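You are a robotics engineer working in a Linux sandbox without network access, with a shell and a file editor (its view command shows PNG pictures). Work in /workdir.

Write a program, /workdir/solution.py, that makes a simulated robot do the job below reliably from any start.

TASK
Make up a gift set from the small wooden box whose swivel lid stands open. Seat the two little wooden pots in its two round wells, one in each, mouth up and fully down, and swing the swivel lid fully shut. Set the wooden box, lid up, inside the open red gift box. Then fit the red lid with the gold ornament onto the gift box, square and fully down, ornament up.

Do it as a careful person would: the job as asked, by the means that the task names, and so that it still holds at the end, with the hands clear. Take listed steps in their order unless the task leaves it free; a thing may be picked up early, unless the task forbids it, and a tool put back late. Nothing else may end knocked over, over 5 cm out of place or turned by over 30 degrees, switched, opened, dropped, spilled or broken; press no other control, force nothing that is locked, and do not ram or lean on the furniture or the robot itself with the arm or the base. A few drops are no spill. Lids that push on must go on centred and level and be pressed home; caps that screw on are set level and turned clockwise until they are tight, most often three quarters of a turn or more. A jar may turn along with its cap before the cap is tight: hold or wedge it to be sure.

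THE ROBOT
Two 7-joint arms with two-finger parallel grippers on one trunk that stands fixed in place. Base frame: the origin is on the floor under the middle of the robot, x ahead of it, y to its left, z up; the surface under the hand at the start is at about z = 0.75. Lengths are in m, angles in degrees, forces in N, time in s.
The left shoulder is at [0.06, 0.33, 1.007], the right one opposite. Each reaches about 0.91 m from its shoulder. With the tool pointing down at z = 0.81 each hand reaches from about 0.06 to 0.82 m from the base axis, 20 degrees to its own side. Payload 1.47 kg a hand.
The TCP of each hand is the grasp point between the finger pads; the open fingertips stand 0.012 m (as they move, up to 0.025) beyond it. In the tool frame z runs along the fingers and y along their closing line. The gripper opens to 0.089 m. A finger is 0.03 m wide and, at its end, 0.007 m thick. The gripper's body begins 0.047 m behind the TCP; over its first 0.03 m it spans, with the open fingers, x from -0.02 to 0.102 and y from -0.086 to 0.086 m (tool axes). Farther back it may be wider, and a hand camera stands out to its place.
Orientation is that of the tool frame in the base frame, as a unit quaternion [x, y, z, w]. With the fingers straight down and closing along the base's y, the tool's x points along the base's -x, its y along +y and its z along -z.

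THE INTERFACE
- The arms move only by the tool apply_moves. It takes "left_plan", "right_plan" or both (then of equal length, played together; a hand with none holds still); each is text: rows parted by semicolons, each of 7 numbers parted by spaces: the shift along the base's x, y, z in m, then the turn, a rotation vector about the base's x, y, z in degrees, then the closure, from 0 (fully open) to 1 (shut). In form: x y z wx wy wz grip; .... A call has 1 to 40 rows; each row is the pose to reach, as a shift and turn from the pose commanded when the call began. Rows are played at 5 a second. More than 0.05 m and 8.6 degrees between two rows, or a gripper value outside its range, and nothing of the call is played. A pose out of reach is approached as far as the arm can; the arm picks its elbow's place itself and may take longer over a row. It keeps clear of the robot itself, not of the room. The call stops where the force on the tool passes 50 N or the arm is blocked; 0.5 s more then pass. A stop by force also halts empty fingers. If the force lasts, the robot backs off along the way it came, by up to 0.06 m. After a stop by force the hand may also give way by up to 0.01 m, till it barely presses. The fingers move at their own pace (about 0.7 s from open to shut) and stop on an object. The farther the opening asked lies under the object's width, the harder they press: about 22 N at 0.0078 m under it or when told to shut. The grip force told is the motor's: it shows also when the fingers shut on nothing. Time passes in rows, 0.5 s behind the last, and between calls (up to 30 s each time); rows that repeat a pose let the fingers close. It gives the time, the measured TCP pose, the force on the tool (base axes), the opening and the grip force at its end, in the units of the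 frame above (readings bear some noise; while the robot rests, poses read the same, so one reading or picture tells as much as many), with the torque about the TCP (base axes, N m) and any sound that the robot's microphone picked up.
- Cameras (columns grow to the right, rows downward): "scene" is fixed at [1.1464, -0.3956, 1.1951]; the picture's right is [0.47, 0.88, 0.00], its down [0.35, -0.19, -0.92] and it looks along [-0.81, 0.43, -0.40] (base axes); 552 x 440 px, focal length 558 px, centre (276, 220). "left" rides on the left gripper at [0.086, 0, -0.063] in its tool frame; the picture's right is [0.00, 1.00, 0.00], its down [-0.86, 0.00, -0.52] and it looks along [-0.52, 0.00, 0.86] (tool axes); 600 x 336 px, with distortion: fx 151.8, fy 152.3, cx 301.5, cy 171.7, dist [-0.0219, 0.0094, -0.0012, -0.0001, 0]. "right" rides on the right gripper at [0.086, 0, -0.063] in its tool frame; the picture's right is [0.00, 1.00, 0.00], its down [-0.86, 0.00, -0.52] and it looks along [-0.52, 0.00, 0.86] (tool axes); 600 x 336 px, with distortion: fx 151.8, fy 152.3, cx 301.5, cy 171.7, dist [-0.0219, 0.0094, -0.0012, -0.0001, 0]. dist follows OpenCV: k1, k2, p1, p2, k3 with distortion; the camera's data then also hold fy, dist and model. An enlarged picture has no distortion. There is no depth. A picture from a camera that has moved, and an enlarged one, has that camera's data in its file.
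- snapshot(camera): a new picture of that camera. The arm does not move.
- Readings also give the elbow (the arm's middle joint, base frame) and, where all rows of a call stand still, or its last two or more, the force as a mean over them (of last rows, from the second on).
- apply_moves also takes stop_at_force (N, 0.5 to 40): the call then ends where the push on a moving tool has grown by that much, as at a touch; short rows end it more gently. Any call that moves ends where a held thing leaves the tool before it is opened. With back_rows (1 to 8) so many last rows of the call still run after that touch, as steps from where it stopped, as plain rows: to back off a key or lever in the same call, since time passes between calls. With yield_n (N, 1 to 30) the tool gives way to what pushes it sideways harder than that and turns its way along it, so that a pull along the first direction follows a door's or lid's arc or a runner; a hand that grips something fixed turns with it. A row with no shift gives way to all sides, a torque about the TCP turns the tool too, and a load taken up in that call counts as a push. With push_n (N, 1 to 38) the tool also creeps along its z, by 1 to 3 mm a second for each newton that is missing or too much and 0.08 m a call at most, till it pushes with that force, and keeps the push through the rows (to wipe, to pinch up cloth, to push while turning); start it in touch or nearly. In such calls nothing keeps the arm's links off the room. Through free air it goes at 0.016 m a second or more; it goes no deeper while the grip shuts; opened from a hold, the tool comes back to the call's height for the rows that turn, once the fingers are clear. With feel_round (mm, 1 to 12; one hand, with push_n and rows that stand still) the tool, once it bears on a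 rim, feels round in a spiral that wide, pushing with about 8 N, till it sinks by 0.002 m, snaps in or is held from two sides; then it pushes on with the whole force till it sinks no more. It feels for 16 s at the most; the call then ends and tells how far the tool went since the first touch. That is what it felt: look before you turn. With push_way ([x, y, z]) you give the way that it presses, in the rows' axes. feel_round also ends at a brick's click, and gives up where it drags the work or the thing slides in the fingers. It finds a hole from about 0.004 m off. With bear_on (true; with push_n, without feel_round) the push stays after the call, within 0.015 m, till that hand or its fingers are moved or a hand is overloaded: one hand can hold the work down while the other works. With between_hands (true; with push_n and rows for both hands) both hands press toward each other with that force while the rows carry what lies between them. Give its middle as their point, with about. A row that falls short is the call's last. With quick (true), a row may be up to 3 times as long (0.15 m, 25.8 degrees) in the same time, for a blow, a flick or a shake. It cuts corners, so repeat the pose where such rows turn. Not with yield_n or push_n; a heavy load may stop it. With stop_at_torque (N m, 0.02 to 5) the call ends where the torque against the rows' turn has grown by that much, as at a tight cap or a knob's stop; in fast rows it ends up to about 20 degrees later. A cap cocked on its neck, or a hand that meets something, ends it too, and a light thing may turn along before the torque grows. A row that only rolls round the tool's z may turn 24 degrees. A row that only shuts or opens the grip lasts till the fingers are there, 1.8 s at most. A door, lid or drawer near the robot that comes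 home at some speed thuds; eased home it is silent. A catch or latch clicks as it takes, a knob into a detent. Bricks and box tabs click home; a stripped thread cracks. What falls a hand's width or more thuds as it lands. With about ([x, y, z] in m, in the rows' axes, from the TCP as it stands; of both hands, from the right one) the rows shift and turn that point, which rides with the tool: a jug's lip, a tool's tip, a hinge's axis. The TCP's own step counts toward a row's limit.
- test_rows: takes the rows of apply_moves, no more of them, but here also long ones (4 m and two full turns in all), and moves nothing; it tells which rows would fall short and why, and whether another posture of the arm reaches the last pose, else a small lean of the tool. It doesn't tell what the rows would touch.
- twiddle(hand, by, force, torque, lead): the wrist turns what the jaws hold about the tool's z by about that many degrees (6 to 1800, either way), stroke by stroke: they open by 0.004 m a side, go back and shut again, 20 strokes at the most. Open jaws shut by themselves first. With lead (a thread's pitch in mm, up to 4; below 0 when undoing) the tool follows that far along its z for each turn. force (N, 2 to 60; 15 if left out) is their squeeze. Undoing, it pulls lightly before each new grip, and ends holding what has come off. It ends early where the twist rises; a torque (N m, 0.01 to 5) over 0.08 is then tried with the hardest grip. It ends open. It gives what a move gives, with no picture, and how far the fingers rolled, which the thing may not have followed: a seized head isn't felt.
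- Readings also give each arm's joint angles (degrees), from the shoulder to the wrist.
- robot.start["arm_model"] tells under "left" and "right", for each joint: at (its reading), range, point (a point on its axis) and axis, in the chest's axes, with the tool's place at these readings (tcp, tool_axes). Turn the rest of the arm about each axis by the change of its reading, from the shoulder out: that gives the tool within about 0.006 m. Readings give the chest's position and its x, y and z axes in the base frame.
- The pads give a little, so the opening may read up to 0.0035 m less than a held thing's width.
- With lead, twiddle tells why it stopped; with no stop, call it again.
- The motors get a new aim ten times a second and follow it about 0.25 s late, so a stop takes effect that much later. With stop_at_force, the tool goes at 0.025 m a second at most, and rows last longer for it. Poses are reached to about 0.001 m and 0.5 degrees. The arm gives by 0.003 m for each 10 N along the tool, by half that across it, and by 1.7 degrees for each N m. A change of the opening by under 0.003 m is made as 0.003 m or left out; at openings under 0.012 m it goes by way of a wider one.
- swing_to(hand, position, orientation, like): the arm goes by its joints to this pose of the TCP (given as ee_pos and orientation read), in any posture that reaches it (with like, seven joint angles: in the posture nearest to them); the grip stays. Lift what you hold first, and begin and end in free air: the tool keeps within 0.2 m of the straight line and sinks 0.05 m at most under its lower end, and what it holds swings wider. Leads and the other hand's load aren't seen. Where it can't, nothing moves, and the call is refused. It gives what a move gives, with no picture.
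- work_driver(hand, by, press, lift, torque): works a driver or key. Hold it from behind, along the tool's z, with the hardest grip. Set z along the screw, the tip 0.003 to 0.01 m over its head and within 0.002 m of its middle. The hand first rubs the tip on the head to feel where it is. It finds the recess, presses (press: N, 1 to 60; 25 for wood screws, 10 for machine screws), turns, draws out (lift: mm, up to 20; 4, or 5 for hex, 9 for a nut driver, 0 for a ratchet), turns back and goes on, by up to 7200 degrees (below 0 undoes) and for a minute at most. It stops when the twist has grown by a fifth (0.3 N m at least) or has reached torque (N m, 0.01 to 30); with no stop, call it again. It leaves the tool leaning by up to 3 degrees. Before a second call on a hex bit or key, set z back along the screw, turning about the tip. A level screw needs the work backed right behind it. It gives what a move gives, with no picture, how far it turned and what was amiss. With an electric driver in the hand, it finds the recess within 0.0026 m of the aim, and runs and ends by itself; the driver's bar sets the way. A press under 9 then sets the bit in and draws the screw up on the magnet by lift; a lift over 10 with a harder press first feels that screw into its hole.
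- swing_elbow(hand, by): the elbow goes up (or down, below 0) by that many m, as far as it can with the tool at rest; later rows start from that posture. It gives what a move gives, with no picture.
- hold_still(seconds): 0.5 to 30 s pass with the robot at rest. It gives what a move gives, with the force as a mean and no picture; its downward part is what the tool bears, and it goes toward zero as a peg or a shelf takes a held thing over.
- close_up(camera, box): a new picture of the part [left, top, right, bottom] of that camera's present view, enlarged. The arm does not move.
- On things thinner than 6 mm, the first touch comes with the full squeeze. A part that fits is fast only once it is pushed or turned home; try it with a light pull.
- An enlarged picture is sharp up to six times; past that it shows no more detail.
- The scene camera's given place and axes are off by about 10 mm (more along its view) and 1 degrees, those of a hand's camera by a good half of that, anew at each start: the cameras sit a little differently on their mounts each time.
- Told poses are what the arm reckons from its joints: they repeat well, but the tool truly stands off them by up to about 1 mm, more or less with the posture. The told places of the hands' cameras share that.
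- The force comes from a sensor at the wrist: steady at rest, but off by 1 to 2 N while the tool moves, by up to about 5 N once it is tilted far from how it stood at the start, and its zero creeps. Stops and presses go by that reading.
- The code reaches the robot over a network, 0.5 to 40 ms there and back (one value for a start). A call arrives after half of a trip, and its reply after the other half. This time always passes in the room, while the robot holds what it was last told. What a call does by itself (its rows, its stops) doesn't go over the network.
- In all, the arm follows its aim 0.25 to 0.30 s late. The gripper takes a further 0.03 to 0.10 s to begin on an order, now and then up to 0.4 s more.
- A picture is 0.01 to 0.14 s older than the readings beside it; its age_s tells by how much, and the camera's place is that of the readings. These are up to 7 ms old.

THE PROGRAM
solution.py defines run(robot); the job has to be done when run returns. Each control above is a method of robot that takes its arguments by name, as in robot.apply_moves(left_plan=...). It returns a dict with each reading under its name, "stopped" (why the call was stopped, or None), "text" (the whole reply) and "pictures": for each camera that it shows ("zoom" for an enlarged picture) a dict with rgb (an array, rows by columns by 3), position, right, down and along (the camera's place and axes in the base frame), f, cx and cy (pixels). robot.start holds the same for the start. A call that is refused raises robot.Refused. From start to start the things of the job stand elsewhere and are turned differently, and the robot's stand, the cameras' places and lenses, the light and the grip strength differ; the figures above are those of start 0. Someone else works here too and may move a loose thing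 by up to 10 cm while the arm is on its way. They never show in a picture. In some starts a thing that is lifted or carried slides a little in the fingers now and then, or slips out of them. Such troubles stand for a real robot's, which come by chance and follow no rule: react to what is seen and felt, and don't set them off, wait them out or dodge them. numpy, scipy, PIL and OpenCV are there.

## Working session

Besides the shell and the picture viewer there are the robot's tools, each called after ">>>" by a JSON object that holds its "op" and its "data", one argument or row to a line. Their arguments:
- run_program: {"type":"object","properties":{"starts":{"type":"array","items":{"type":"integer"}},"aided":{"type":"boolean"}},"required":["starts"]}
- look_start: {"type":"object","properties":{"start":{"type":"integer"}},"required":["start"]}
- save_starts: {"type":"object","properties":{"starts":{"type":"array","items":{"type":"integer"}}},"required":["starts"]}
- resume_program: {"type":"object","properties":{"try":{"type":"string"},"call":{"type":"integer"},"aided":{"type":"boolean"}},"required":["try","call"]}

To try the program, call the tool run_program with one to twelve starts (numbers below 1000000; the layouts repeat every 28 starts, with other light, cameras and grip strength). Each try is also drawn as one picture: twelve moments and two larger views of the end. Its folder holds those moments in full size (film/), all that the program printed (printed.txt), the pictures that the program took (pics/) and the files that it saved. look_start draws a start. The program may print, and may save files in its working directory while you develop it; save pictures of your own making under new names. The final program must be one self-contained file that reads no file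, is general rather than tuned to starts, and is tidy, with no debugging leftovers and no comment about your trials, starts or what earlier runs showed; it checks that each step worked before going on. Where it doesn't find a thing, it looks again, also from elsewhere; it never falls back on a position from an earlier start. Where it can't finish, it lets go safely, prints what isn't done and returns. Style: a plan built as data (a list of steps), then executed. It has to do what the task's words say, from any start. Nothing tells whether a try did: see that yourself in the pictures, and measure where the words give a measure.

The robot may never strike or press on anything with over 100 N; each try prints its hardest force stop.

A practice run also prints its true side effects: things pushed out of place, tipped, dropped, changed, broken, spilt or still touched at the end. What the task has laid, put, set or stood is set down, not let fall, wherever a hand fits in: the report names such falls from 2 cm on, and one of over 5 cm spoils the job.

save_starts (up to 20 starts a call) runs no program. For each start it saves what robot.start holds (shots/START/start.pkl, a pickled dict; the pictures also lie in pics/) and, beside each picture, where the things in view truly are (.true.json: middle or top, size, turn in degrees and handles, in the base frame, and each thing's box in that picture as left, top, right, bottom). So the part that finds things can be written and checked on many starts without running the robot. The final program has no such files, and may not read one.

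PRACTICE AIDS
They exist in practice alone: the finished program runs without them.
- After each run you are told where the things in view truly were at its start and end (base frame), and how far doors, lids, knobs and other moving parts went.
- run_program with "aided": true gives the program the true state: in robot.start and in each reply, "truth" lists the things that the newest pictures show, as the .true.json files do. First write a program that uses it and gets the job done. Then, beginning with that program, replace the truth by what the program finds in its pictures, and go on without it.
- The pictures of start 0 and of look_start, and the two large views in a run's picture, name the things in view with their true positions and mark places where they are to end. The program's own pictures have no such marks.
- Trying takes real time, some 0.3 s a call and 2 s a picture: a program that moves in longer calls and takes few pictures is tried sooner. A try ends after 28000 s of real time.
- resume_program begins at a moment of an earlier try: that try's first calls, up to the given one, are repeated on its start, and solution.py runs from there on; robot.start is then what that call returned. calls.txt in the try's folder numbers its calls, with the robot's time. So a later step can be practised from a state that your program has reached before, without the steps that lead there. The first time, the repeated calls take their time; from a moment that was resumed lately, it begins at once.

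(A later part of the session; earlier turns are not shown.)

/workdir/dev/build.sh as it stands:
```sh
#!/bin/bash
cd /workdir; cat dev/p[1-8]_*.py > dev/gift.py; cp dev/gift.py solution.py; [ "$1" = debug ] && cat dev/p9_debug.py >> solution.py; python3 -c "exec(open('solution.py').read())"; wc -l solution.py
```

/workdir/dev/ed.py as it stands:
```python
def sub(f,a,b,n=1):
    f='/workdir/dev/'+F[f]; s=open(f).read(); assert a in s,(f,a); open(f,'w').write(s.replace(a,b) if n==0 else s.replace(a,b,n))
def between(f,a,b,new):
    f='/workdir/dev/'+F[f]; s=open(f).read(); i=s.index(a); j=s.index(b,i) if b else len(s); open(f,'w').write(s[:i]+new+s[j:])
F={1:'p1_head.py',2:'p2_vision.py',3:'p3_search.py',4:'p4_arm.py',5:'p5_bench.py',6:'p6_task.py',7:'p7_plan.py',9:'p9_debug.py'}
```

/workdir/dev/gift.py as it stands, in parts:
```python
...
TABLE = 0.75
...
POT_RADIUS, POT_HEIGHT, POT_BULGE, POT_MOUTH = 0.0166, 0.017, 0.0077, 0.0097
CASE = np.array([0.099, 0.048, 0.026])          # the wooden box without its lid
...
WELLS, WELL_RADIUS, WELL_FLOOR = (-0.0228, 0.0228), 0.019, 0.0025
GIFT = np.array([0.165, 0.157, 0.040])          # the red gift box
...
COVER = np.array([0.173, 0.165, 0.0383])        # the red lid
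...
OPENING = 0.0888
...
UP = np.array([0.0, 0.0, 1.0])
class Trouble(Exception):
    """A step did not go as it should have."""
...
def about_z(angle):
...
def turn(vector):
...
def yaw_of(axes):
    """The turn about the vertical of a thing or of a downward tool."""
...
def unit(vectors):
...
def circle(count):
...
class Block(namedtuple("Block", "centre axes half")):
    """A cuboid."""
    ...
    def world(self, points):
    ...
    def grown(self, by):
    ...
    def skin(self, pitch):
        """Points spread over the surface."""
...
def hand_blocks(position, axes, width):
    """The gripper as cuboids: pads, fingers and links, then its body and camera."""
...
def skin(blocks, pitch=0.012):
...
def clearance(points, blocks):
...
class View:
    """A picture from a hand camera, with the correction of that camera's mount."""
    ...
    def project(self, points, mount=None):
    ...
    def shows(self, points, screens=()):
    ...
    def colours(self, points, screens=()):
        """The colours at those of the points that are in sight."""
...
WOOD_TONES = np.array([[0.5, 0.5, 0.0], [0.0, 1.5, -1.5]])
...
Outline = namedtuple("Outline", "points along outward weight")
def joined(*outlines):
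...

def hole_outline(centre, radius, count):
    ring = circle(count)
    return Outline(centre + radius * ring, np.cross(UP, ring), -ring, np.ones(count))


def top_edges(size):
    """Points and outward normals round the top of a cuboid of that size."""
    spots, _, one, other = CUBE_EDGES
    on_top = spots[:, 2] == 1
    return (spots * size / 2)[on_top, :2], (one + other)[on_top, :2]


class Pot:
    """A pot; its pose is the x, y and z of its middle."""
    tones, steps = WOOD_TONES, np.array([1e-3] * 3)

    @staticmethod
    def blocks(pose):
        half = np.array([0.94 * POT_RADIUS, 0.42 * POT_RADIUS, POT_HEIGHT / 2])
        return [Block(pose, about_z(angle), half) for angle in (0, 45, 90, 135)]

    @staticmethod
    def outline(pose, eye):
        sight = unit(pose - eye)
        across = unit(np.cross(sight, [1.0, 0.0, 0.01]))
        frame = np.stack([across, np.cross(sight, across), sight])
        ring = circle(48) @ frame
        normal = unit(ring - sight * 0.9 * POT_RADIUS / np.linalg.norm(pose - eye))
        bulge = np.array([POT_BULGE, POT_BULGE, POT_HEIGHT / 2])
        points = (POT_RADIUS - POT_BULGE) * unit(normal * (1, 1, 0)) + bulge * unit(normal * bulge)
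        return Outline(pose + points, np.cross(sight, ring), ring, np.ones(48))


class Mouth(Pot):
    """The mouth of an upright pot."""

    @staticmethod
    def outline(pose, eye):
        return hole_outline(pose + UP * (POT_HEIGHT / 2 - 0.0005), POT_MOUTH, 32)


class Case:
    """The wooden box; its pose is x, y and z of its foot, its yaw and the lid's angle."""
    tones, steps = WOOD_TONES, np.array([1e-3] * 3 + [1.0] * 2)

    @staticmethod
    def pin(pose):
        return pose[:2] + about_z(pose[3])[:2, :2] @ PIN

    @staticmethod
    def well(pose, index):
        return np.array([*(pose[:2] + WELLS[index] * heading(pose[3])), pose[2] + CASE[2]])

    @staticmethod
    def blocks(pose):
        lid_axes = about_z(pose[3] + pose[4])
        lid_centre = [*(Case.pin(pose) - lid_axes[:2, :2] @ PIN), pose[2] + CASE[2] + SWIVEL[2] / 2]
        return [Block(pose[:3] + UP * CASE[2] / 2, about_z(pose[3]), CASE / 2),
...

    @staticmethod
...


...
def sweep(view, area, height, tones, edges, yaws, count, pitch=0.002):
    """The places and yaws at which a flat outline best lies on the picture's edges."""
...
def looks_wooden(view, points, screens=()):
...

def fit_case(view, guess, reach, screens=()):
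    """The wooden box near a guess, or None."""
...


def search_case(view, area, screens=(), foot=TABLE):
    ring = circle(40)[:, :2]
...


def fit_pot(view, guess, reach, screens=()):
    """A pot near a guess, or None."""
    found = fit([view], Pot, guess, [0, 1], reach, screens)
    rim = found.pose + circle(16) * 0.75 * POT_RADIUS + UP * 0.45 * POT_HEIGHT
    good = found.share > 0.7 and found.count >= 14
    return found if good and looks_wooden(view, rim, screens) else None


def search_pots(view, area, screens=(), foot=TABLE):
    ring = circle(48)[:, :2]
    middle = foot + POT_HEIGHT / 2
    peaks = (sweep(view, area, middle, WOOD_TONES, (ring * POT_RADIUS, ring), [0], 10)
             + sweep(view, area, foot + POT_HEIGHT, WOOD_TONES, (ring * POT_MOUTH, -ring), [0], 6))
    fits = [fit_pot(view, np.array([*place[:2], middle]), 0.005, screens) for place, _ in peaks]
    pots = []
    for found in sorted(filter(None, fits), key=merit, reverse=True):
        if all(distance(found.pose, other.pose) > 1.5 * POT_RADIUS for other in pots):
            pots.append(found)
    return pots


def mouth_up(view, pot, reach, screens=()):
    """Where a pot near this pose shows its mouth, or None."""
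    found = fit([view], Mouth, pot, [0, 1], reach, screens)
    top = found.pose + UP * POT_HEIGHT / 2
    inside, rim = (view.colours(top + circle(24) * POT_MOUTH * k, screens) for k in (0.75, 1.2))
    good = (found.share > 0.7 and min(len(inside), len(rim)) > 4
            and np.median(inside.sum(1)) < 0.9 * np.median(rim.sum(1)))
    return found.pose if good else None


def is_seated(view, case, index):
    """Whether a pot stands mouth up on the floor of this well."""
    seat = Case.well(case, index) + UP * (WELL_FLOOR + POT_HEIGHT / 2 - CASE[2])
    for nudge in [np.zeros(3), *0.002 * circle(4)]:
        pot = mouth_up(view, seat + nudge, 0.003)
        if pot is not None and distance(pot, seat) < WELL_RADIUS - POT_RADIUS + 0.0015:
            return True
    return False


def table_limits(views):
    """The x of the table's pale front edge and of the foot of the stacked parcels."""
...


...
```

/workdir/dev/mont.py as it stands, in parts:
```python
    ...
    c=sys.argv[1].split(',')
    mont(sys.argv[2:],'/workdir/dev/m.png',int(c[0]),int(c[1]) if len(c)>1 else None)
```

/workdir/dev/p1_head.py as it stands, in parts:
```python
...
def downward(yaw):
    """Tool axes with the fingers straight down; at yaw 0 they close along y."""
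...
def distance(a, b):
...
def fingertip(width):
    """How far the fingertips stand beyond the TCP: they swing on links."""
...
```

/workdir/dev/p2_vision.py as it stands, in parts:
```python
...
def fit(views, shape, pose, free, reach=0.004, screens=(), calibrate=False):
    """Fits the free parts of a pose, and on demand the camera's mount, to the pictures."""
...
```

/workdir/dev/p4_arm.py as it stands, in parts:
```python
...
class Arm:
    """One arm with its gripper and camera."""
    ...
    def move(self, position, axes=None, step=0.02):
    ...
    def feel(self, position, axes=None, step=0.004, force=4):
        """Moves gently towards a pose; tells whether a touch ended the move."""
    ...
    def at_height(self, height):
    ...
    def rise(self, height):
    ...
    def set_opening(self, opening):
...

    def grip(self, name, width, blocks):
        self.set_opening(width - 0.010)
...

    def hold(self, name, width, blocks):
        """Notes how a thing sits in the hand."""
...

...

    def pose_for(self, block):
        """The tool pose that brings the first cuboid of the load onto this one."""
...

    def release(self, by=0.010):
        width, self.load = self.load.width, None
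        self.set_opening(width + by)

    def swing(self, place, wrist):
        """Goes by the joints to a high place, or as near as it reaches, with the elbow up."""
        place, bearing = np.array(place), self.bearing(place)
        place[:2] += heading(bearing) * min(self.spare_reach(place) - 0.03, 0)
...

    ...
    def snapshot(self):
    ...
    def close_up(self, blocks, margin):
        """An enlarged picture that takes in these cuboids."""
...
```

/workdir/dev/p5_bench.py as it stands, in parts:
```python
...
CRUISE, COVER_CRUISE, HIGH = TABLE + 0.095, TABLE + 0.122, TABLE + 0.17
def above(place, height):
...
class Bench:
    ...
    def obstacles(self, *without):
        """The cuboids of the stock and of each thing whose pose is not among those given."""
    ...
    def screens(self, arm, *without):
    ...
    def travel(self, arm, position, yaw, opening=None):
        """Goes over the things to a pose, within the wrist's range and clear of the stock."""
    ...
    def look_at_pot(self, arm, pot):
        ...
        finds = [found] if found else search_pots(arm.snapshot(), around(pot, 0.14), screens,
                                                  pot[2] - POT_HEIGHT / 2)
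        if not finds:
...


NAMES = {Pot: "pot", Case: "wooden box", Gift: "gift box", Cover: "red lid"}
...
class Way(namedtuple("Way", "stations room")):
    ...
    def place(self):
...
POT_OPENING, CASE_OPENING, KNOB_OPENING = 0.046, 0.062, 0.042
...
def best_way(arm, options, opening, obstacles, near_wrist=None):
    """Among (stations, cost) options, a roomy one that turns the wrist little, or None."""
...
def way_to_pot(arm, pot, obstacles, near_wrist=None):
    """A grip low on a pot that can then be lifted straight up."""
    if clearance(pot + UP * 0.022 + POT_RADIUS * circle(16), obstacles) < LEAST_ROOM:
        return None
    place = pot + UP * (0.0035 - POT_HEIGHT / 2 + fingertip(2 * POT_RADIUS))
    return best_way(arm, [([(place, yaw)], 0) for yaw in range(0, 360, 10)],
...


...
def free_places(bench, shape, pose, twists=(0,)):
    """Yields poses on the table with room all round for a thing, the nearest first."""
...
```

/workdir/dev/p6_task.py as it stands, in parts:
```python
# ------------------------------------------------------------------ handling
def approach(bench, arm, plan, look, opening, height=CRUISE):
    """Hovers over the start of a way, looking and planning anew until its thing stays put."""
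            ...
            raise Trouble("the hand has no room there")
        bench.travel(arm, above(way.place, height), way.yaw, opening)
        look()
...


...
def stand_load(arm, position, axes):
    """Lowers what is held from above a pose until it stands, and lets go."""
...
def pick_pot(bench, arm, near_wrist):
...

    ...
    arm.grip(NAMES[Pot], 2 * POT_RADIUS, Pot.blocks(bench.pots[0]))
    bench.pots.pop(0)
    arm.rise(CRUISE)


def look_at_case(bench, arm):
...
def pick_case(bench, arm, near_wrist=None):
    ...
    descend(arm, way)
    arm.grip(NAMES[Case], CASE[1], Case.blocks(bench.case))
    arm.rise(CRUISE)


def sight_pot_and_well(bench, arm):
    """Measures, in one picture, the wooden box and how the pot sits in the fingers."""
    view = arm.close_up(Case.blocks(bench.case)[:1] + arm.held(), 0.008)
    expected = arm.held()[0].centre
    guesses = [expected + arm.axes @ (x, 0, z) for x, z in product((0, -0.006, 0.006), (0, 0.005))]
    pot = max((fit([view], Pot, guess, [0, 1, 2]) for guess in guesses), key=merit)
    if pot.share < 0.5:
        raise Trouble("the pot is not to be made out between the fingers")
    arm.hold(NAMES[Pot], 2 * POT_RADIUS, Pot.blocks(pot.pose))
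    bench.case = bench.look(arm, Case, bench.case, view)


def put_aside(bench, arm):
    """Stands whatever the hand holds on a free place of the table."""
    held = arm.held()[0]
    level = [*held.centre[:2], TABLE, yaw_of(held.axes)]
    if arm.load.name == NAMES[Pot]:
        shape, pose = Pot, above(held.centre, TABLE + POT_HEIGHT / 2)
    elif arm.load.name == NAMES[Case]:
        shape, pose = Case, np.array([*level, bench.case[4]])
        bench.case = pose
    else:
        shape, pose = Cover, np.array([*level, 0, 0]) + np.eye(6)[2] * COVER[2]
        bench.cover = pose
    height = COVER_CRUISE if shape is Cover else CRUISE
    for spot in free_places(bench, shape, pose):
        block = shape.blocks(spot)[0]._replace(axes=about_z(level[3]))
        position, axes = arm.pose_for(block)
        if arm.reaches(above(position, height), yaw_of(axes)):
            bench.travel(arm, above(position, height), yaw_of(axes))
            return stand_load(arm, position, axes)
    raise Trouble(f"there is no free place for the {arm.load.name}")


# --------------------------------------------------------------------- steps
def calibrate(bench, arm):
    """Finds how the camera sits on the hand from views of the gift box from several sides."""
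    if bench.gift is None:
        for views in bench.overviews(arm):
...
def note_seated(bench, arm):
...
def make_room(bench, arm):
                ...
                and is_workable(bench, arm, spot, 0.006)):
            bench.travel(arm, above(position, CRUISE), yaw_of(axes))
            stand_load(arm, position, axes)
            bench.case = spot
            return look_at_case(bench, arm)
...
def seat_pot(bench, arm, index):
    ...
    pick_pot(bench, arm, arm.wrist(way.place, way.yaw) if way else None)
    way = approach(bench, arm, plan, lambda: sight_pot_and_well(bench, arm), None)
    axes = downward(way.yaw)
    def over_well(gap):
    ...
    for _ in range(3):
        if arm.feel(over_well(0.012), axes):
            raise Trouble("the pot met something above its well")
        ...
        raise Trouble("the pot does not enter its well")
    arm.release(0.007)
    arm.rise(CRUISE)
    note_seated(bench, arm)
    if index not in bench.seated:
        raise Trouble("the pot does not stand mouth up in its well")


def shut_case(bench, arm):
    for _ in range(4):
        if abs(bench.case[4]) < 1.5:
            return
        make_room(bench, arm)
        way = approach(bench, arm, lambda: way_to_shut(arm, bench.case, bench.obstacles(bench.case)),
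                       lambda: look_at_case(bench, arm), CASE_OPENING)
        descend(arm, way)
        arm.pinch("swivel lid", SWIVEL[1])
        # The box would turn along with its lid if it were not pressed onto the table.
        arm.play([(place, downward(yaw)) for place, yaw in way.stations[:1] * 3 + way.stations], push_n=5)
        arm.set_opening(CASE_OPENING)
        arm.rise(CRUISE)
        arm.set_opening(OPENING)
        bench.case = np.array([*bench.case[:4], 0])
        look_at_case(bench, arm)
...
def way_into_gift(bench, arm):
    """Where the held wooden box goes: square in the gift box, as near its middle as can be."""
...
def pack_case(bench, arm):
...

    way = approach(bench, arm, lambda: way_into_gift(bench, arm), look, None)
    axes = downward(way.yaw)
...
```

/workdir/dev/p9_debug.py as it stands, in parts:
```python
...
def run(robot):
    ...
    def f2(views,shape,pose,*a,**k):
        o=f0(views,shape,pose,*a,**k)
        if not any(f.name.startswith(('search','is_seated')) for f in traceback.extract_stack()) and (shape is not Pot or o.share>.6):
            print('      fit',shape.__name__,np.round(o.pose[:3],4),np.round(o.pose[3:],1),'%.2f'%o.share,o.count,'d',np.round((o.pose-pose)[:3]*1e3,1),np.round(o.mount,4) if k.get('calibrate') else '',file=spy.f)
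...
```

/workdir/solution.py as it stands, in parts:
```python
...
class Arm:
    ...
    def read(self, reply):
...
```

```bash
cd /workdir; cat > dev/L.py <<'EOF'
import sys,pickle; sys.path.insert(0,'/workdir/dev')
from gift import *
import gift
def load(run):
    return {e['n']:e for e in pickle.load(open(f'/workdir/runs/{run}/log.pkl','rb'))}
def view(e):
    m=0.0015 if e['cal'] else 0.006
    return View(e['pic'],e['mount'],[b.grown(m) for b in hand_blocks(e['pos'],e['axes'],e['width'])[:6]])
def draw(e,items=(),w=420):
    v=view(e); im=np.array(e['pic']['rgb'])[...,::-1].copy(); s=w/im.shape[1]
    im=cv2.resize(im,None,fx=s,fy=s,interpolation=cv2.INTER_AREA)
    for shape,pose in items:
        o=shape.outline(pose,v.eye)
        for p in v.project(o.points[(o.weight>0)&v.shows(o.points)]): cv2.circle(im,tuple(int(round(x)) for x in (p+.5)*s-.5),1,(0,255,0),-1)
    cv2.putText(im,str(e['n']),(3,14),0,.5,(0,255,255),1); return im
def mont(ims,cols,fn='/workdir/dev/m.png'):
    rows=[]
    for i in range(0,len(ims),cols):
        r=ims[i:i+cols]; h=max(x.shape[0] for x in r)
        rows.append(np.hstack([np.pad(x,((0,h-x.shape[0]),(0,0),(0,0))) for x in r]))
    w=max(r.shape[1] for r in rows)
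    cv2.imwrite(fn,np.vstack([np.pad(r,((0,0),(0,w-r.shape[1]),(0,0))) for r in rows]))
def truth(e,name): return [t for t in e['truth'] or [] if t['name']==name and 'centre' in t and t['centre'][0]<.8]
EOF
python3 - <<'EOF'
import sys; sys.path.insert(0,'dev')
from L import *
a,b=load('014_start2'),load('014_start5')
mont([draw(a[32]),draw(a[60]),draw(b[48]),draw(b[52])],2,)
print(a[32]['pic']['rgb'].shape)
EOF
```

```text
(332, 600, 3)
```

View /workdir/dev/m.png

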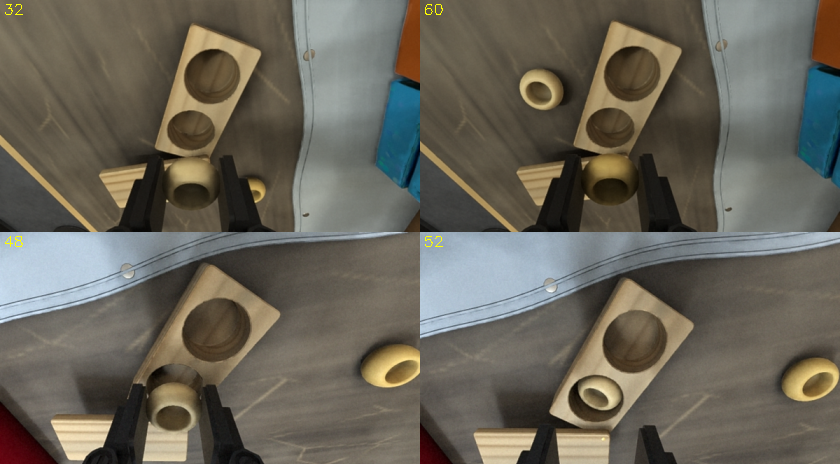

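```bash
cd /workdir; cat dev/p1_head.py dev/p2_vision.py dev/p3_search.py dev/p4_arm.py dev/p5_bench.py > solution.py; python3 - <<'EOF' >> solution.py
import sys; sys.path.insert(0,'dev')
from L import *
print('MOUNT=np.array(%r)'%load('014_start5')[48]['mount'].tolist())
EOF
cat >> solution.py <<'EOF'
def run(robot):
    arm=Arm(robot,'right'); arm.opening=.0232; arm.mount=MOUNT; arm.calibrated=True
    arm.feel(arm.at_height(.7785)); arm.set_opening(.05)
    pot=above(arm.aim,.7585)
    def look():
        arm.set_opening(.06); arm.rise(.815); s=robot.snapshot(camera='right')
        t=min((t for t in s['truth'] if t['name']=='wooden pot'),key=lambda t:distance(t['centre'],arm.aim))
        return fit([arm.view(s['pictures']['right'])],Pot,above(t['centre'],.7585),[0,1]).pose,t['tilt']
    pot,_=look()
    for tip,under,by in ((.0035,.01,.007),(.0035,.01,.025),(.0065,.01,.007),(.0065,.01,.025),(.0035,.0035,.007),(.0035,.0035,.025)):
        out=[]
        for k in range(6):
            p=above(pot,.75+tip+fingertip(.033)); ax=downward(150+k*7)
            arm.move(above(p,.815),ax); arm.move(p,step=.01); arm.set_opening(.0328-under)
            arm.move(above((.53,-.279),p[2]+.021),step=.008); q=arm.position.copy(); arm.set_opening(.033+by)
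            pot,tilt=look(); d=(pot-q)@arm.axes*1e3
            out.append('(%.1f %.1f %d)'%(d[0],d[1],tilt))
        print(tip,under,by,*out)
EOF
```

```text
(no output)
```

>>> {"op": "resume_program", "data": {
  "try": "014_start5",
  "call": 44,
  "aided": true
}}

```text
start 5: the program ran to its end; ended at 369 s after 293 calls; force stops 0; side effects: none; picture: runs/015_start5/film.png
truly, at the start (base frame, m): wooden pot middle [0.53, -0.279, 0.758], turned 114.0 degrees; pin end well top [0.677, -0.206, 0.752], turned -74.0 degrees; wooden pot middle [0.619, -0.366, 0.758], turned -7.0 degrees; free end well top [0.689, -0.25, 0.752], turned -74.0 degrees; swivel lid middle [0.669, -0.145, 0.78], turned to 120.0 degrees (shut 0.0, open 135.0); filled wooden box middle [0.683, -0.228, 0.763], turned -74.0 degrees; red gift box top [0.62, 0.03, 0.753], turned 90.0 degrees; red gift box lid middle [0.666, 0.224, 0.777], turned -178.0 degrees; wrapped parcel middle [0.816, -0.288, 0.868], turned 93.0 degrees; red gift box middle [0.62, 0.03, 0.77], turned 90.0 degrees; wrapped parcel middle [0.815, -0.288, 0.834], turned 93.0 degrees; wrapped parcel middle [0.813, -0.288, 0.801], turned 92.0 degrees
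truly, at the end (base frame, m): wooden pot middle [0.532, -0.279, 0.758], turned 134.0 degrees; pin end well top [0.647, -0.212, 0.752], turned -43.0 degrees; wooden pot middle [0.619, -0.366, 0.758], turned -7.0 degrees; free end well top [0.68, -0.244, 0.752], turned -43.0 degrees; swivel lid middle [0.609, -0.163, 0.78], turned to 120.0 degrees (shut 0.0, open 135.0); filled wooden box middle [0.663, -0.228, 0.763], turned -43.0 degrees; red gift box top [0.62, 0.03, 0.753], turned 90.0 degrees; red gift box lid middle [0.666, 0.224, 0.777], turned -178.0 degrees; wrapped parcel middle [0.813, -0.288, 0.801], turned 92.0 degrees; wrapped parcel middle [0.811, -0.288, 0.767], turned 93.0 degrees; wrapped parcel middle [0.815, -0.288, 0.834], turned 93.0 degrees; wrapped parcel middle [0.816, -0.288, 0.868], turned 93.0 degrees; wrapped parcel middle [0.809, -0.183, 0.801], turned 91.0 degrees; wrapped parcel middle [0.809, -0.184, 0.834], turned 92.0 degrees; wrapped parcel middle [0.807, -0.184, 0.767], turned 92.0 degrees; red gift box middle [0.62, 0.03, 0.77], turned 90.0 degrees
truly, parts that move: swivel lid turns from 0 (shut) to 135 (open) degrees: 120 at the start, 120 to 120 on the way, 120 at the end; swivel lid turns from 0 (shut) to 135 (open) degrees: 120 at the start, 120 to 120 on the way, 120 at the end; swivel lid turns from 0 (shut) to 135 (open) degrees: 0 at the start, 0 to 0 on the way, 0 at the end
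0.0035 0.01 0.007 (-0.3 -7.7 0) (-2.0 8.1 0) (-1.0 11.8 0) (-0.1 -1.2 0) (1.3 1.6 0) (-5.6 1.9 0)
0.0035 0.01 0.025 (-1.5 -1.4 0) (-0.8 5.2 0) (-0.1 1.5 0) (0.4 0.2 0) (0.0 5.6 0) (1.7 -6.2 0)
0.0065 0.01 0.007 (1.5 2.9 0) (0.4 2.6 0) (2.9 0.4 0) (0.7 -3.4 0) (-10.4 -3.0 0) (0.9 0.1 0)
0.0065 0.01 0.025 (2.6 9.8 0) (-0.1 0.3 0) (0.2 3.6 0) (0.1 -0.3 0) (-0.3 20.7 90) (-1.6 -5.2 0)
0.0035 0.0035 0.007 (0.8 2.6 0) (-7.3 5.4 0) (7.3 8.7 0) (-1.2 -1.7 0) (0.4 -0.1 0) (-0.2 2.6 0)
0.0035 0.0035 0.025 (-10.8 -16.9 90) (-3.7 3.8 0) (0.0 13.0 0) (-2.8 15.4 90) (-5.4 -2.2 0) (1.5 0.2 0)
```

```bash
cd /workdir; python3 - <<'EOF'
s=open('solution.py').read()
i=s.index('    for tip,under,by in')
s=s[:i]+'''    for tip,h,seq in ((.0035,.021,(.0275,.031,.0345)),(.0035,.021,(.0335,)),(.001,.021,(.036,)),(.0075,.018,(.0275,.031,.0345)),(.0035,.006,(.04,))):
        out=[]
        for k in range(9):
            p=above(pot,.75+tip+fingertip(.033)); ax=downward(150+k*7)
            arm.move(above(p,.815),ax); arm.move(p,step=.01); arm.set_opening(.0228)
            arm.move(above((.53,-.279),p[2]+h),step=.008); q=arm.position.copy()
            for o in seq: arm.set_opening(o)
            robot.hold_still(seconds=1)
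            pot,tilt=look(); d=(pot-q)@arm.axes*1e3
            out.append('(%.0f %.0f %d)'%(d[0],d[1],tilt))
        print(tip,h,seq,*out)
'''
open('solution.py','w').write(s)
EOF
```

```text
(no output)
```

>>> {"op": "resume_program", "data": {
  "try": "014_start5",
  "call": 44,
  "aided": true
}}

```text
start 5: the program ran to its end; ended at 559 s after 446 calls; force stops 0; side effects: none; picture: runs/016_start5/film.png
truly, at the start (base frame, m): wooden pot middle [0.53, -0.279, 0.758], turned 114.0 degrees; pin end well top [0.677, -0.206, 0.752], turned -74.0 degrees; wooden pot middle [0.619, -0.366, 0.758], turned -7.0 degrees; free end well top [0.689, -0.25, 0.752], turned -74.0 degrees; swivel lid middle [0.669, -0.145, 0.78], turned to 120.0 degrees (shut 0.0, open 135.0); filled wooden box middle [0.683, -0.228, 0.763], turned -74.0 degrees; red gift box top [0.62, 0.03, 0.753], turned 90.0 degrees; red gift box lid middle [0.666, 0.224, 0.777], turned -178.0 degrees; wrapped parcel middle [0.816, -0.288, 0.868], turned 93.0 degrees; red gift box middle [0.62, 0.03, 0.77], turned 90.0 degrees; wrapped parcel middle [0.815, -0.288, 0.834], turned 93.0 degrees; wrapped parcel middle [0.813, -0.288, 0.801], turned 92.0 degrees
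truly, at the end (base frame, m): wooden pot middle [0.53, -0.276, 0.758], turned 167.0 degrees; pin end well top [0.647, -0.212, 0.752], turned -43.0 degrees; wooden pot middle [0.619, -0.366, 0.758], turned -7.0 degrees; free end well top [0.68, -0.244, 0.752], turned -43.0 degrees; swivel lid middle [0.609, -0.163, 0.78], turned to 120.0 degrees (shut 0.0, open 135.0); filled wooden box middle [0.663, -0.228, 0.763], turned -43.0 degrees; red gift box lid middle [0.666, 0.224, 0.777], turned -178.0 degrees; wrapped parcel middle [0.813, -0.288, 0.801], turned 92.0 degrees; wrapped parcel middle [0.811, -0.288, 0.767], turned 93.0 degrees; wrapped parcel middle [0.815, -0.288, 0.834], turned 93.0 degrees; wrapped parcel middle [0.816, -0.288, 0.868], turned 93.0 degrees; wrapped parcel middle [0.809, -0.183, 0.801], turned 91.0 degrees; wrapped parcel middle [0.809, -0.184, 0.834], turned 92.0 degrees; wrapped parcel middle [0.807, -0.184, 0.767], turned 92.0 degrees; red gift box middle [0.62, 0.03, 0.77], turned 90.0 degrees; wrapped parcel middle [0.806, -0.081, 0.834], turned 92.0 degrees
truly, parts that move: swivel lid turns from 0 (shut) to 135 (open) degrees: 120 at the start, 120 to 120 on the way, 120 at the end
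0.0035 0.021 (0.0275, 0.031, 0.0345) (-1 2 0) (5 -1 0) (-5 7 0) (0 -2 0) (2 -7 0) (-8 -7 0) (-5 -11 0) (0 -3 0) (-1 5 0)
0.0035 0.021 (0.0335,) (-2 -5 0) (-1 -3 0) (-0 3 0) (3 -4 0) (-3 -0 0) (0 -5 0) (2 1 0) (0 0 0) (-0 5 0)
0.001 0.021 (0.036,) (-1 2 0) (0 2 0) (2 5 0) (8 5 0) (-0 -0 0) (1 4 0) (1 -4 0) (3 -1 0) (-5 -7 0)
0.0075 0.018 (0.0275, 0.031, 0.0345) (3 5 0) (1 -4 0) (-2 -3 0) (4 -1 0) (-0 -1 0) (0 4 0) (0 3 0) (-0 -3 0) (0 4 0)
0.0035 0.006 (0.04,) (-1 3 0) (3 1 0) (-0 -3 0) (1 0 0) (1 -3 0) (-0 -3 0) (0 1 0) (-0 0 0) (0 -3 0)
```

```bash
cd /workdir; for s in 0 4; do grep -E "sight_pot|fit Case|T filled" runs/014_start$s/trace.txt | sed -E 's/ +/ /g; s/seat_pot>//; s/None//' | cut -c1-100; done; python3 -c "
import pickle; s=pickle.load(open('shots/0/start.pkl','rb')); m=s['arm_model']['right']; print(m if not isinstance(m,dict) else {k:(v if k!='joints' else [(j['range'],j['point']) for j in v]) for k,v in m.items()})"
```

```text
 T filled wooden box (0.566, -0.233, 0.763) 66.0 0  rel 
32 close_up approach>sight_pot_and_well>close_up
 fit Case [ 0.5657 -0.2329 0.75 ] [ 66.5 119.3] 0.78 164 d [-0.9 -1.7 0. ] 
34 close_up sight_pot_and_well>close_up
 fit Case [ 0.5655 -0.2326 0.75 ] [ 66.4 119.6] 0.84 176 d [-0.2 0.3 0. ] 
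 T filled wooden box (0.565, -0.233, 0.763) 64.0 0  rel 
57 close_up approach>sight_pot_and_well>close_up
 fit Case [ 0.5644 -0.2331 0.75 ] [ 64. 119.1] 0.78 162 d [-0.4 -1.5 0. ] 
59 close_up sight_pot_and_well>close_up
 fit Case [ 0.5642 -0.2329 0.75 ] [ 63.9 107.5] 0.60 125 d [-0.2 0.2 0. ] 
61 close_up sight_pot_and_well>close_up
 fit Case [ 0.564 -0.2329 0.75 ] [ 63.9 107.3] 0.72 149 d [-0.2 0. 0. ] 
 fit Case [ 0.5642 -0.233 0.75 ] [ 64. 120.9] 0.99 240 d [ 0.2 -0.1 0. ] 
73 close_up approach>sight_pot_and_well>close_up
 fit Case [ 0.5644 -0.2331 0.75 ] [ 64.2 120.5] 0.89 109 d [ 0.2 -0.1 0. ] 
75 close_up sight_pot_and_well>close_up
 fit Case [ 0.5642 -0.2331 0.75 ] [ 64.1 122.9] 0.88 89 d [-0.1 -0. 0. ] 
76 snapshot sight_pot_and_well>look>snapshot
78 close_up sight_pot_and_well>close_up
 fit Case [ 0.5641 -0.2331 0.75 ] [ 64.1 123.1] 0.88 88 d [ 0.1 -0. 0. ] 
79 snapshot sight_pot_and_well>look>snapshot
 fit Case [ 0.5643 -0.2332 0.75 ] [ 64. 121.9] 0.92 201 d [ 0.3 -0. 0. ] 
 fit Case [ 0.5641 -0.2324 0.75 ] [ 63.9 120. ] 0.84 257 d [-0.1 0.9 0. ] 
 T filled wooden box (0.629, -0.199, 0.763) -96.0 0  rel 
 T filled wooden box (0.579, -0.245, 0.763) -109.0 0  rel 
 fit Case [ 0.6339 -0.1957 0.75 ] [261.3 122.4] 0.10 28 d [3.4 4.2 0. ] 
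 fit Case [ 0.5789 -0.2457 0.75 ] [251.5 119.6] 0.98 281 d [0.1 0.8 0. ] 
 T filled wooden box (0.58, -0.244, 0.763) -109.0 0  rel 
 fit Case [ 0.5798 -0.2453 0.75 ] [251.5 119.6] 0.98 281 d [0.9 0.4 0. ] 
49 close_up approach>sight_pot_and_well>close_up
 fit Case [ 0.5805 -0.2454 0.75 ] [252. 119.2] 0.97 112 d [ 0.7 -0.1 0. ] 
51 close_up sight_pot_and_well>close_up
 fit Case [ 0.5797 -0.2455 0.75 ] [251.4 119.9] 0.96 71 d [-0.8 -0.1 0. ] 
53 close_up sight_pot_and_well>close_up
 fit Case [ 0.5799 -0.2454 0.75 ] [251.4 119.8] 0.98 80 d [0.2 0.1 0. ] 
 fit Case [ 0.5799 -0.2457 0.75 ] [251.6 119.7] 0.96 183 d [-0. -0.3 0. ] 
65 close_up approach>sight_pot_and_well>close_up
 T filled wooden box (0.581, -0.245, 0.763) -107.0 0  rel 
87 close_up approach>sight_pot_and_well>close_up
 fit Case [ 0.5816 -0.2461 0.75 ] [253.3 119.5] 0.95 157 d [-1.3 0.2 0. ] 
89 close_up sight_pot_and_well>close_up
 fit Case [ 0.5819 -0.2456 0.75 ] [253.6 119.1] 0.90 91 d [0.3 0.4 0. ] 
90 snapshot sight_pot_and_well>look>snapshot
92 close_up sight_pot_and_well>close_up
 fit Case [ 0.5818 -0.2454 0.75 ] [-106.6 119.4] 0.92 111 d [-0. 0.2 0. ] 
93 snapshot sight_pot_and_well>look>snapshot
 fit Case [ 0.5818 -0.2455 0.75 ] [-106.7 119.5] 0.95 197 d [0. 0.1 0. ] 
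 fit Case [ 0.5812 -0.246 0.75 ] [-106.9 119.7] 0.84 207 d [-0.6 -0.5 0. ] 
{'at': [82.78, -50.01, -48.73, 117.21, -35.69, 98.95, -139.88], 'range': [[-175.0, 175.0], [-116.0, 118.0], [-175.0, 175.0], [-3.0, 181.0], [-175.0, 175.0], [-95.0, 178.0], [-175.0, 175.0]], 'point': [[0.06, -0.33, 0.0], [0.06, -0.33, 0.0], [0.0318, -0.5527, 0.1883], [0.0737, -0.5356, 0.2148], [0.3539, -0.3581, 0.3303], [0.3539, -0.3581, 0.3303], [0.4119, -0.3091, 0.2333]], 'axis': [[0.0, 0.0, 1.0], [-0.9921, 0.1257, 0.0], [-0.0963, -0.7601, 0.6426], [-0.5936, 0.5621, 0.5759], [0.7546, 0.6375, 0.1556], [-0.6453, 0.7639, -0.0005], [0.0003, -0.0004, -1.0]], 'slides': [False, False, False, False, False, False, False], 'tcp': [0.412, -0.3092, 0.0835], 'tool_axes': [[-1.0, -0.0012, -0.0003], [-0.0012, 1.0, -0.0004], [0.0003, -0.0004, -1.0]]}
```

```bash
cd /workdir; cat > dev/t6.py <<'EOF'
from L import *
class HP(Pot):
    tones=np.vstack([WOOD_TONES,-WOOD_TONES])
    @staticmethod
    def outline(pose,eye): return joined(Pot.outline(pose,eye),Mouth.outline(pose,eye))
for s in range(6):
    for n,e in load(f'014_start{s}').items():
        if 'sight_pot_and_well' in e['st'] and e['st'][-1]=='close_up':
            v=view(e); t=min(truth(e,'wooden pot'),key=lambda t:np.linalg.norm(t['centre']-e['pos']))['centre']
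            g=e['pos']+e['axes']@(0,0,.0194); out=[]
            for sh in (HP,Mouth):
                f=max((fit([v],sh,g+e['axes']@(x,0,z),[0,1,2],0.003) for x,z in ((0,0),(.004,0),(-.004,0))),key=merit)
                out+=[np.round((f.pose-e['pos'])@e['axes']*1e3,1),'%.2f'%f.share]
            print(s,n,np.round((t-e['pos'])@e['axes']*1e3,1),*out)
EOF
cd dev; python3 t6.py
```

```text
0 32 [ 1.   0.4 19.6] [ 0.6 -0.3 18.5] 0.90 [-0.6 -0.3 19.8] 0.94
0 34 [ 1.4 -0.1 19.7] [ 1.5 -0.7 18.4] 0.84 [ 0.8 -0.7 19.2] 0.88
0 57 [ 0.5  0.4 19.7] [ 0.3 -0.3 18.9] 0.97 [-0.3 -0.3 19.5] 1.00
0 59 [ 0.2 -0.1 20. ] [ 0.7 -0.3 18.7] 0.98 [ 0.1 -0.3 19.4] 0.97
0 61 [ 0.2 -0.3 19.7] [ 0.6 -0.7 18.5] 0.94 [-0.1 -0.6 19.4] 0.94
0 73 [ 0.9  0.3 19. ] [ 0.7 -0.3 18.4] 0.97 [ 0.  -0.2 19.2] 0.97
0 75 [ 0.9 -0.2 19.4] [ 0.7 -0.3 18.7] 0.94 [ 0.2 -0.2 19.1] 0.94
0 78 [ 1.2  0.5 19.6] [ 0.7 -0.2 18.6] 0.92 [ 0.4 -0.1 18.9] 0.94
1 47 [ 2.3 -0.2 19.3] [ 1.5 -0.4 17.9] 0.92 [ 2.5 -0.4 17.3] 0.88
1 49 [ 1.9  0.4 19.2] [ 1.1 -0.4 18.2] 0.94 [ 2.2 -0.5 17.5] 0.97
1 51 [ 2.6 -0.1 19.2] [ 1.3 -0.2 18.4] 0.91 [ 2.5 -0.2 17.7] 0.97
1 53 [ 2.2  0.2 19.1] [ 1.4 -0.1 18.4] 0.92 [ 2.8 -0.3 17.5] 0.94
1 65 [ 1.6  0.5 18.8] [ 1.2 -0.2 18.3] 0.97 [ 2.1 -0.4 17.6] 0.97
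1 67 [ 1.5 -0.2 19.4] [ 1.1 -0.2 18.6] 0.98 [ 2.1 -0.4 17.9] 0.94
2 32 [ 0.3  0.9 16.4] [-0.2 -0.4 16. ] 0.94 [-0.7 -0.4 16.5] 1.00
2 60 [-1.1  1.  18.4] [-0.5 -0.5 18. ] 0.91 [-1.4 -0.4 19. ] 0.88
2 81 [-0.3  1.5 19.1] [-0.2 -0.3 18.2] 0.94 [-1.7 -0.2 19.6] 0.97
2 102 [ 0.6  1.2 18.3] [ 0.2 -0.2 18.1] 0.94 [-0.3 -0.  18.5] 1.00
2 130 [-0.1  1.  18.9] [-0.5 -0.3 18.5] 0.94 [-0.9 -0.2 19.1] 0.97
3 32 [ 0.6 -0.3 19.7] [-0.3 -0.  18.6] 0.98 [-0.1  0.1 18.6] 0.94
3 34 [ 0.   0.2 19.5] [-0.5  0.  18.9] 0.98 [-0.1  0.1 18.7] 1.00
4 49 [ 1.5 -0.5 18.6] [ 0.2 -0.2 18.2] 0.91 [ 1.5  0.1 17.2] 0.84
4 51 [ 0.7 -0.3 19. ] [ 0.6 -0.4 18.1] 0.92 [ 1.6 -0.3 17.3] 0.88
4 53 [ 0.9 -0.6 18.5] [ 0.5 -0.  18.4] 0.94 [ 1.8  0.2 17.1] 0.84
4 65 [ 1.5 -0.9 19.7] [ 1.   0.  18.2] 0.87 [-1.4  0.2 20.9] 0.75
4 87 [ 0.5 -0.7 18.7] [-0.  -0.2 18.2] 0.86 [-2.7 -0.2 20.9] 0.72
4 89 [ 1.  -0.4 18.7] [ 0.8 -0.4 17.9] 0.86 [-1.7 -0.4 20.4] 0.78
4 92 [ 1.5 -0.4 18.5] [ 0.8 -0.1 17.9] 0.95 [-1.8 -0.1 20.6] 0.81
5 46 [ 0.4  0.3 19.4] [-0.5 -0.1 18.6] 0.91 [-0.1 -0.2 18.3] 1.00
5 48 [ 0.5 -0.3 19.5] [-0.4 -0.  18.9] 0.88 [ 0.2 -0.1 18.4] 1.00
5 86 [ 1.6  0.3 18.5] [ 0.6 -0.1 18.7] 0.91 [ 2.1  0.1 17.6] 1.00
5 88 [ 2.1  0.4 18.9] [ 1.1 -0.1 18.1] 0.98 [ 2.7  0.  16.9] 1.00
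```

```bash
cd /workdir; python3 - <<'EOF'
import sys; sys.path.insert(0,'dev')
from ed import *
between(2,'def hole_outline','def top_edges','''def hole_outline(centre, radius, count, axes=np.eye(3)):
    ring = circle(count) @ axes.T
    return Outline(centre + radius * ring, np.cross(axes[:, 2], ring), -ring, np.ones(count))


''')
between(2,'class Pot:','class Case:','''class Pot:
    """A pot's silhouette; its pose is x, y and z of its middle, and its mouth's yaw and tilt."""
    tones, steps = WOOD_TONES, np.array([1e-3] * 3 + [4.0] * 2)

    @staticmethod
    def standing(place, foot, yaw=0.0, tilt=0.0):
        return np.array([*place[:2], foot + (POT_RADIUS if tilt == 90 else POT_HEIGHT / 2), yaw, tilt])

    @staticmethod
    def foot(pose):
        return pose[2] - Pot.standing(pose, 0.0, *pose[3:])[2]

    @staticmethod
    def axes(pose):
        return about_z(pose[3]) @ turn([0, pose[4], 0])

    @staticmethod
    def blocks(pose):
        half = np.array([0.94 * POT_RADIUS, 0.42 * POT_RADIUS, POT_HEIGHT / 2])
        return [Block(pose[:3], Pot.axes(pose) @ about_z(angle), half) for angle in (0, 45, 90, 135)]

    @staticmethod
    def outline(pose, eye):
        sight, axes = unit(pose[:3] - eye), Pot.axes(pose)
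        across = unit(np.cross(sight, [1.0, 0.0, 0.01]))
        ring = circle(48) @ np.stack([across, np.cross(sight, across), sight])
        normal = unit(ring - sight * 0.9 * POT_RADIUS / np.linalg.norm(pose[:3] - eye)) @ axes
        bulge = np.array([POT_BULGE, POT_BULGE, POT_HEIGHT / 2])
        points = (POT_RADIUS - POT_BULGE) * unit(normal * (1, 1, 0)) + bulge * unit(normal * bulge)
        return Outline(pose[:3] + points @ axes.T, np.cross(sight, ring), ring, np.ones(48))


class Mouth(Pot):
    """The mouth of a pot."""

    @staticmethod
    def outline(pose, eye):
        axes = Pot.axes(pose)
        edge = hole_outline(pose[:3] + axes[:, 2] * (POT_HEIGHT / 2 - 0.0005), POT_MOUTH, 32, axes)
        return edge._replace(weight=edge.weight * (unit(eye - pose[:3]) @ axes[:, 2] > 0.25))


class WholePot(Pot):
    """A pot with its mouth, against any background."""
    tones = np.vstack([WOOD_TONES, -WOOD_TONES])

    @staticmethod
    def outline(pose, eye):
        return joined(Pot.outline(pose, eye), Mouth.outline(pose, eye))


''')
between(3,'def fit_case','def search_case','''def fit_case(view, guess, reach, screens=(), free=(0, 1, 3, 4)):
    """The wooden box near a guess, or None."""
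    found = fit([view], Case, guess, free, reach, screens)
    body, lid = Case.blocks(found.pose)
    tops = np.vstack([lid.world((circle(16) * 0.7 + UP) * lid.half),
                      body.world(np.array(list(product((-0.9, 0, 0.9), (-0.8, 0.8), [1]))) * body.half)])
    good = found.share > 0.6 and found.count >= 60 and -5 < found.pose[4] < 140
    return found if good and (found.count > 130 or looks_wooden(view, tops, screens)) else None


''')
between(3,'def fit_pot','def table_limits','''def fit_pot(view, guess, reach, screens=()):
    """A pot near a guess, or None."""
    found = fit([view], Pot, guess, [0, 1], reach, screens)
    rim = found.pose[:3] + circle(16) * 0.75 * POT_RADIUS + UP * 0.45 * POT_HEIGHT
    good = found.share > 0.7 and found.count >= 14
    return found if good and looks_wooden(view, rim, screens) else None


def search_pots(view, area, screens=(), foot=TABLE):
    ring = circle(48)[:, :2]
    peaks = (sweep(view, area, foot + POT_HEIGHT / 2, WOOD_TONES, (ring * POT_RADIUS, ring), [0], 10)
             + sweep(view, area, foot + POT_HEIGHT, WOOD_TONES, (ring * POT_MOUTH, -ring), [0], 6))
    fits = [fit_pot(view, Pot.standing(place, foot), 0.005, screens) for place, _ in peaks]
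    pots = []
    for found in sorted(filter(None, fits), key=merit, reverse=True):
        if all(distance(found.pose, other.pose) > 1.5 * POT_RADIUS for other in pots):
            pots.append(found)
    return pots


def mouth_up(view, pot, reach, screens=()):
    """Where a pot near this pose shows its mouth, or None."""
    found = fit([view], Mouth, pot, [0, 1], reach, screens)
    top = found.pose[:3] + UP * POT_HEIGHT / 2
    inside, rim = (view.colours(top + circle(24) * POT_MOUTH * k, screens) for k in (0.75, 1.2))
    good = (found.share > 0.7 and min(len(inside), len(rim)) > 4
            and np.median(inside.sum(1)) < 0.9 * np.median(rim.sum(1)))
    return found.pose if good else None


def is_seated(view, case, index):
    """Whether a pot stands mouth up on the floor of this well."""
    well = Case.well(case, index)
    for nudge in [np.zeros(3), *0.002 * circle(4)]:
        pot = mouth_up(view, Pot.standing(well + nudge, case[2] + WELL_FLOOR), 0.003)
        if pot is not None and distance(pot, well) < WELL_RADIUS - POT_RADIUS + 0.0015:
            return True
    return False


''')
between(4,'    def grip(self','    def hold(self','''    def pinch(self, name, width):
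        self.set_opening(width - 0.010)
        if abs(self.width - width) > 0.003:
            self.set_opening(min(max(self.width, width) + 0.010, OPENING))
            raise Trouble(f"the fingers did not close on the {name}")

    def grip(self, name, width, blocks):
        self.pinch(name, width)
        self.hold(name, width, blocks)

''')
sub(4,'''    def pose_for(self''','''    def carry_height(self):
        """The TCP's height at which the load just clears the things on the table."""
        lowest = skin(self.load.blocks, 1.0)[:, 2].max()
        return TABLE + GIFT[2] + 0.007 + lowest

    def pose_for(self''')
between(4,'    def release(self','    def swing(self','''    def release(self, by=0.010):
        """Barely opens at first, since fingers that part briskly take a light thing along."""
        width, self.load = self.width, None
        self.set_opening(width + 0.0015)
        self.set_opening(width + by)

''')
sub(5,'''                                                  pot[2] - POT_HEIGHT / 2)''','''                                                  Pot.foot(pot))''')
sub(5,'clearance(pot + UP * 0.022','clearance(pot[:3] + UP * 0.022')
sub(5,'place = pot + UP * (0.0035 - POT_HEIGHT / 2 + fingertip(2 * POT_RADIUS))','place = above(pot, Pot.foot(pot) + 0.004 + fingertip(2 * POT_RADIUS))')
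sub(6,'''def approach(bench, arm, plan, look, opening, height=CRUISE):''','''def approach(bench, arm, plan, look, opening=None, height=CRUISE):''')
sub(6,'''        bench.travel(arm, above(way.place, height), way.yaw, opening)''','''        bench.travel(arm, above(way.place, arm.carry_height() if arm.load else height), way.yaw, opening)''')
sub(6,'''    bench.pots.pop(0)
    arm.rise(CRUISE)''','''    bench.pots.pop(0)
    arm.rise(arm.carry_height())''')
sub(6,'''Case.blocks(bench.case))
    arm.rise(CRUISE)''','''Case.blocks(bench.case))
    arm.rise(arm.carry_height())''')
between(6,'def sight_pot_and_well','# --------------------------------------------------------------------- steps','''def sight_pot_and_well(bench, arm):
    """Measures, in one picture, the wooden box and how the pot sits in the fingers."""
    view = arm.close_up(Case.blocks(bench.case)[:1] + arm.held(), 0.008)
    guesses = [np.array([*(arm.held()[0].centre + arm.axes @ (x, 0, z)), 0, 0])
               for x, z in product((0, -0.005, 0.005), (0, 0.004))]
    pot = max((fit([view], WholePot, guess, [0, 1, 2], 0.003) for guess in guesses), key=merit)
    if pot.share < 0.55:
        raise Trouble("the pot does not sit level between the fingers")
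    arm.hold(NAMES[Pot], 2 * POT_RADIUS, Pot.blocks(pot.pose))
    found = fit_case(view, bench.case, 0.005, bench.screens(arm, bench.case), free=(0, 1, 3))
    if found:
        bench.case = found.pose
    else:
        arm.rise(COVER_CRUISE)
        look_at_case(bench, arm)


def put_aside(bench, arm):
    """Stands whatever the hand holds on a free place of the table."""
    held = arm.held()[0]
    level = [*held.centre[:2], TABLE, yaw_of(held.axes)]
    if arm.load.name == NAMES[Pot]:
        shape, pose = Pot, Pot.standing(held.centre, TABLE, level[3])
    elif arm.load.name == NAMES[Case]:
        shape, pose = Case, np.array([*level, bench.case[4]])
        bench.case = pose
    else:
        shape, pose = Cover, np.array([*level, 0, 0]) + np.eye(6)[2] * COVER[2]
        bench.cover = pose
    for spot in free_places(bench, shape, pose):
        position, axes = arm.pose_for(shape.blocks(spot)[0])
        if best_way(arm, [([(position, yaw_of(axes))], 0)], arm.load.width + 0.010, bench.obstacles(pose)):
            bench.travel(arm, above(position, arm.carry_height()), yaw_of(axes))
            return stand_load(arm, position, axes)
    raise Trouble(f"there is no free place for the {arm.load.name}")


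''')
sub(6,'''            bench.travel(arm, above(position, CRUISE), yaw_of(axes))
            stand_load(arm, position, axes)
            bench.case = spot''','''            bench.travel(arm, above(position, arm.carry_height()), yaw_of(axes))
            stand_load(arm, position, axes)
            bench.case = spot''')
sub(6,'lambda: sight_pot_and_well(bench, arm), None)','lambda: sight_pot_and_well(bench, arm))')
sub(6,'lambda: way_into_gift(bench, arm), look, None)','lambda: way_into_gift(bench, arm), look)')
sub(6,'over_well(0.012), axes','over_well(0.008), axes')
between(6,'    arm.release(0.007)\n','def shut_case','''    arm.release(0.007)
    press_pot(bench, arm, index)


def press_pot(bench, arm, index):
    """Levels a pot in its well with the shut fingertips, feels its depth and looks at it."""
    well = Case.well(bench.case, index) + UP * fingertip(0)
    seated = well[2] - CASE[2] + WELL_FLOOR + POT_HEIGHT
    arm.rise(well[2] + 0.016)
    arm.opening = 0.0
    arm.move(above(well, arm.aim[2]))
    arm.feel(above(well, seated - 0.004), step=0.002, force=5)
    down = arm.position[2] < seated + 0.002
    arm.rise(CRUISE)
    arm.set_opening(CASE_OPENING)
    note_seated(bench, arm)
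    if not down or index not in bench.seated:
        bench.seated.discard(index)
        raise Trouble("the pot does not stand mouth up on the floor of its well")


''')
sub(9,"(shape is not Pot or o.share>.6)","(shape not in(Mouth,WholePot) or o.share<.8)")
EOF
dev/build.sh debug
```

```text
1485 solution.py
```

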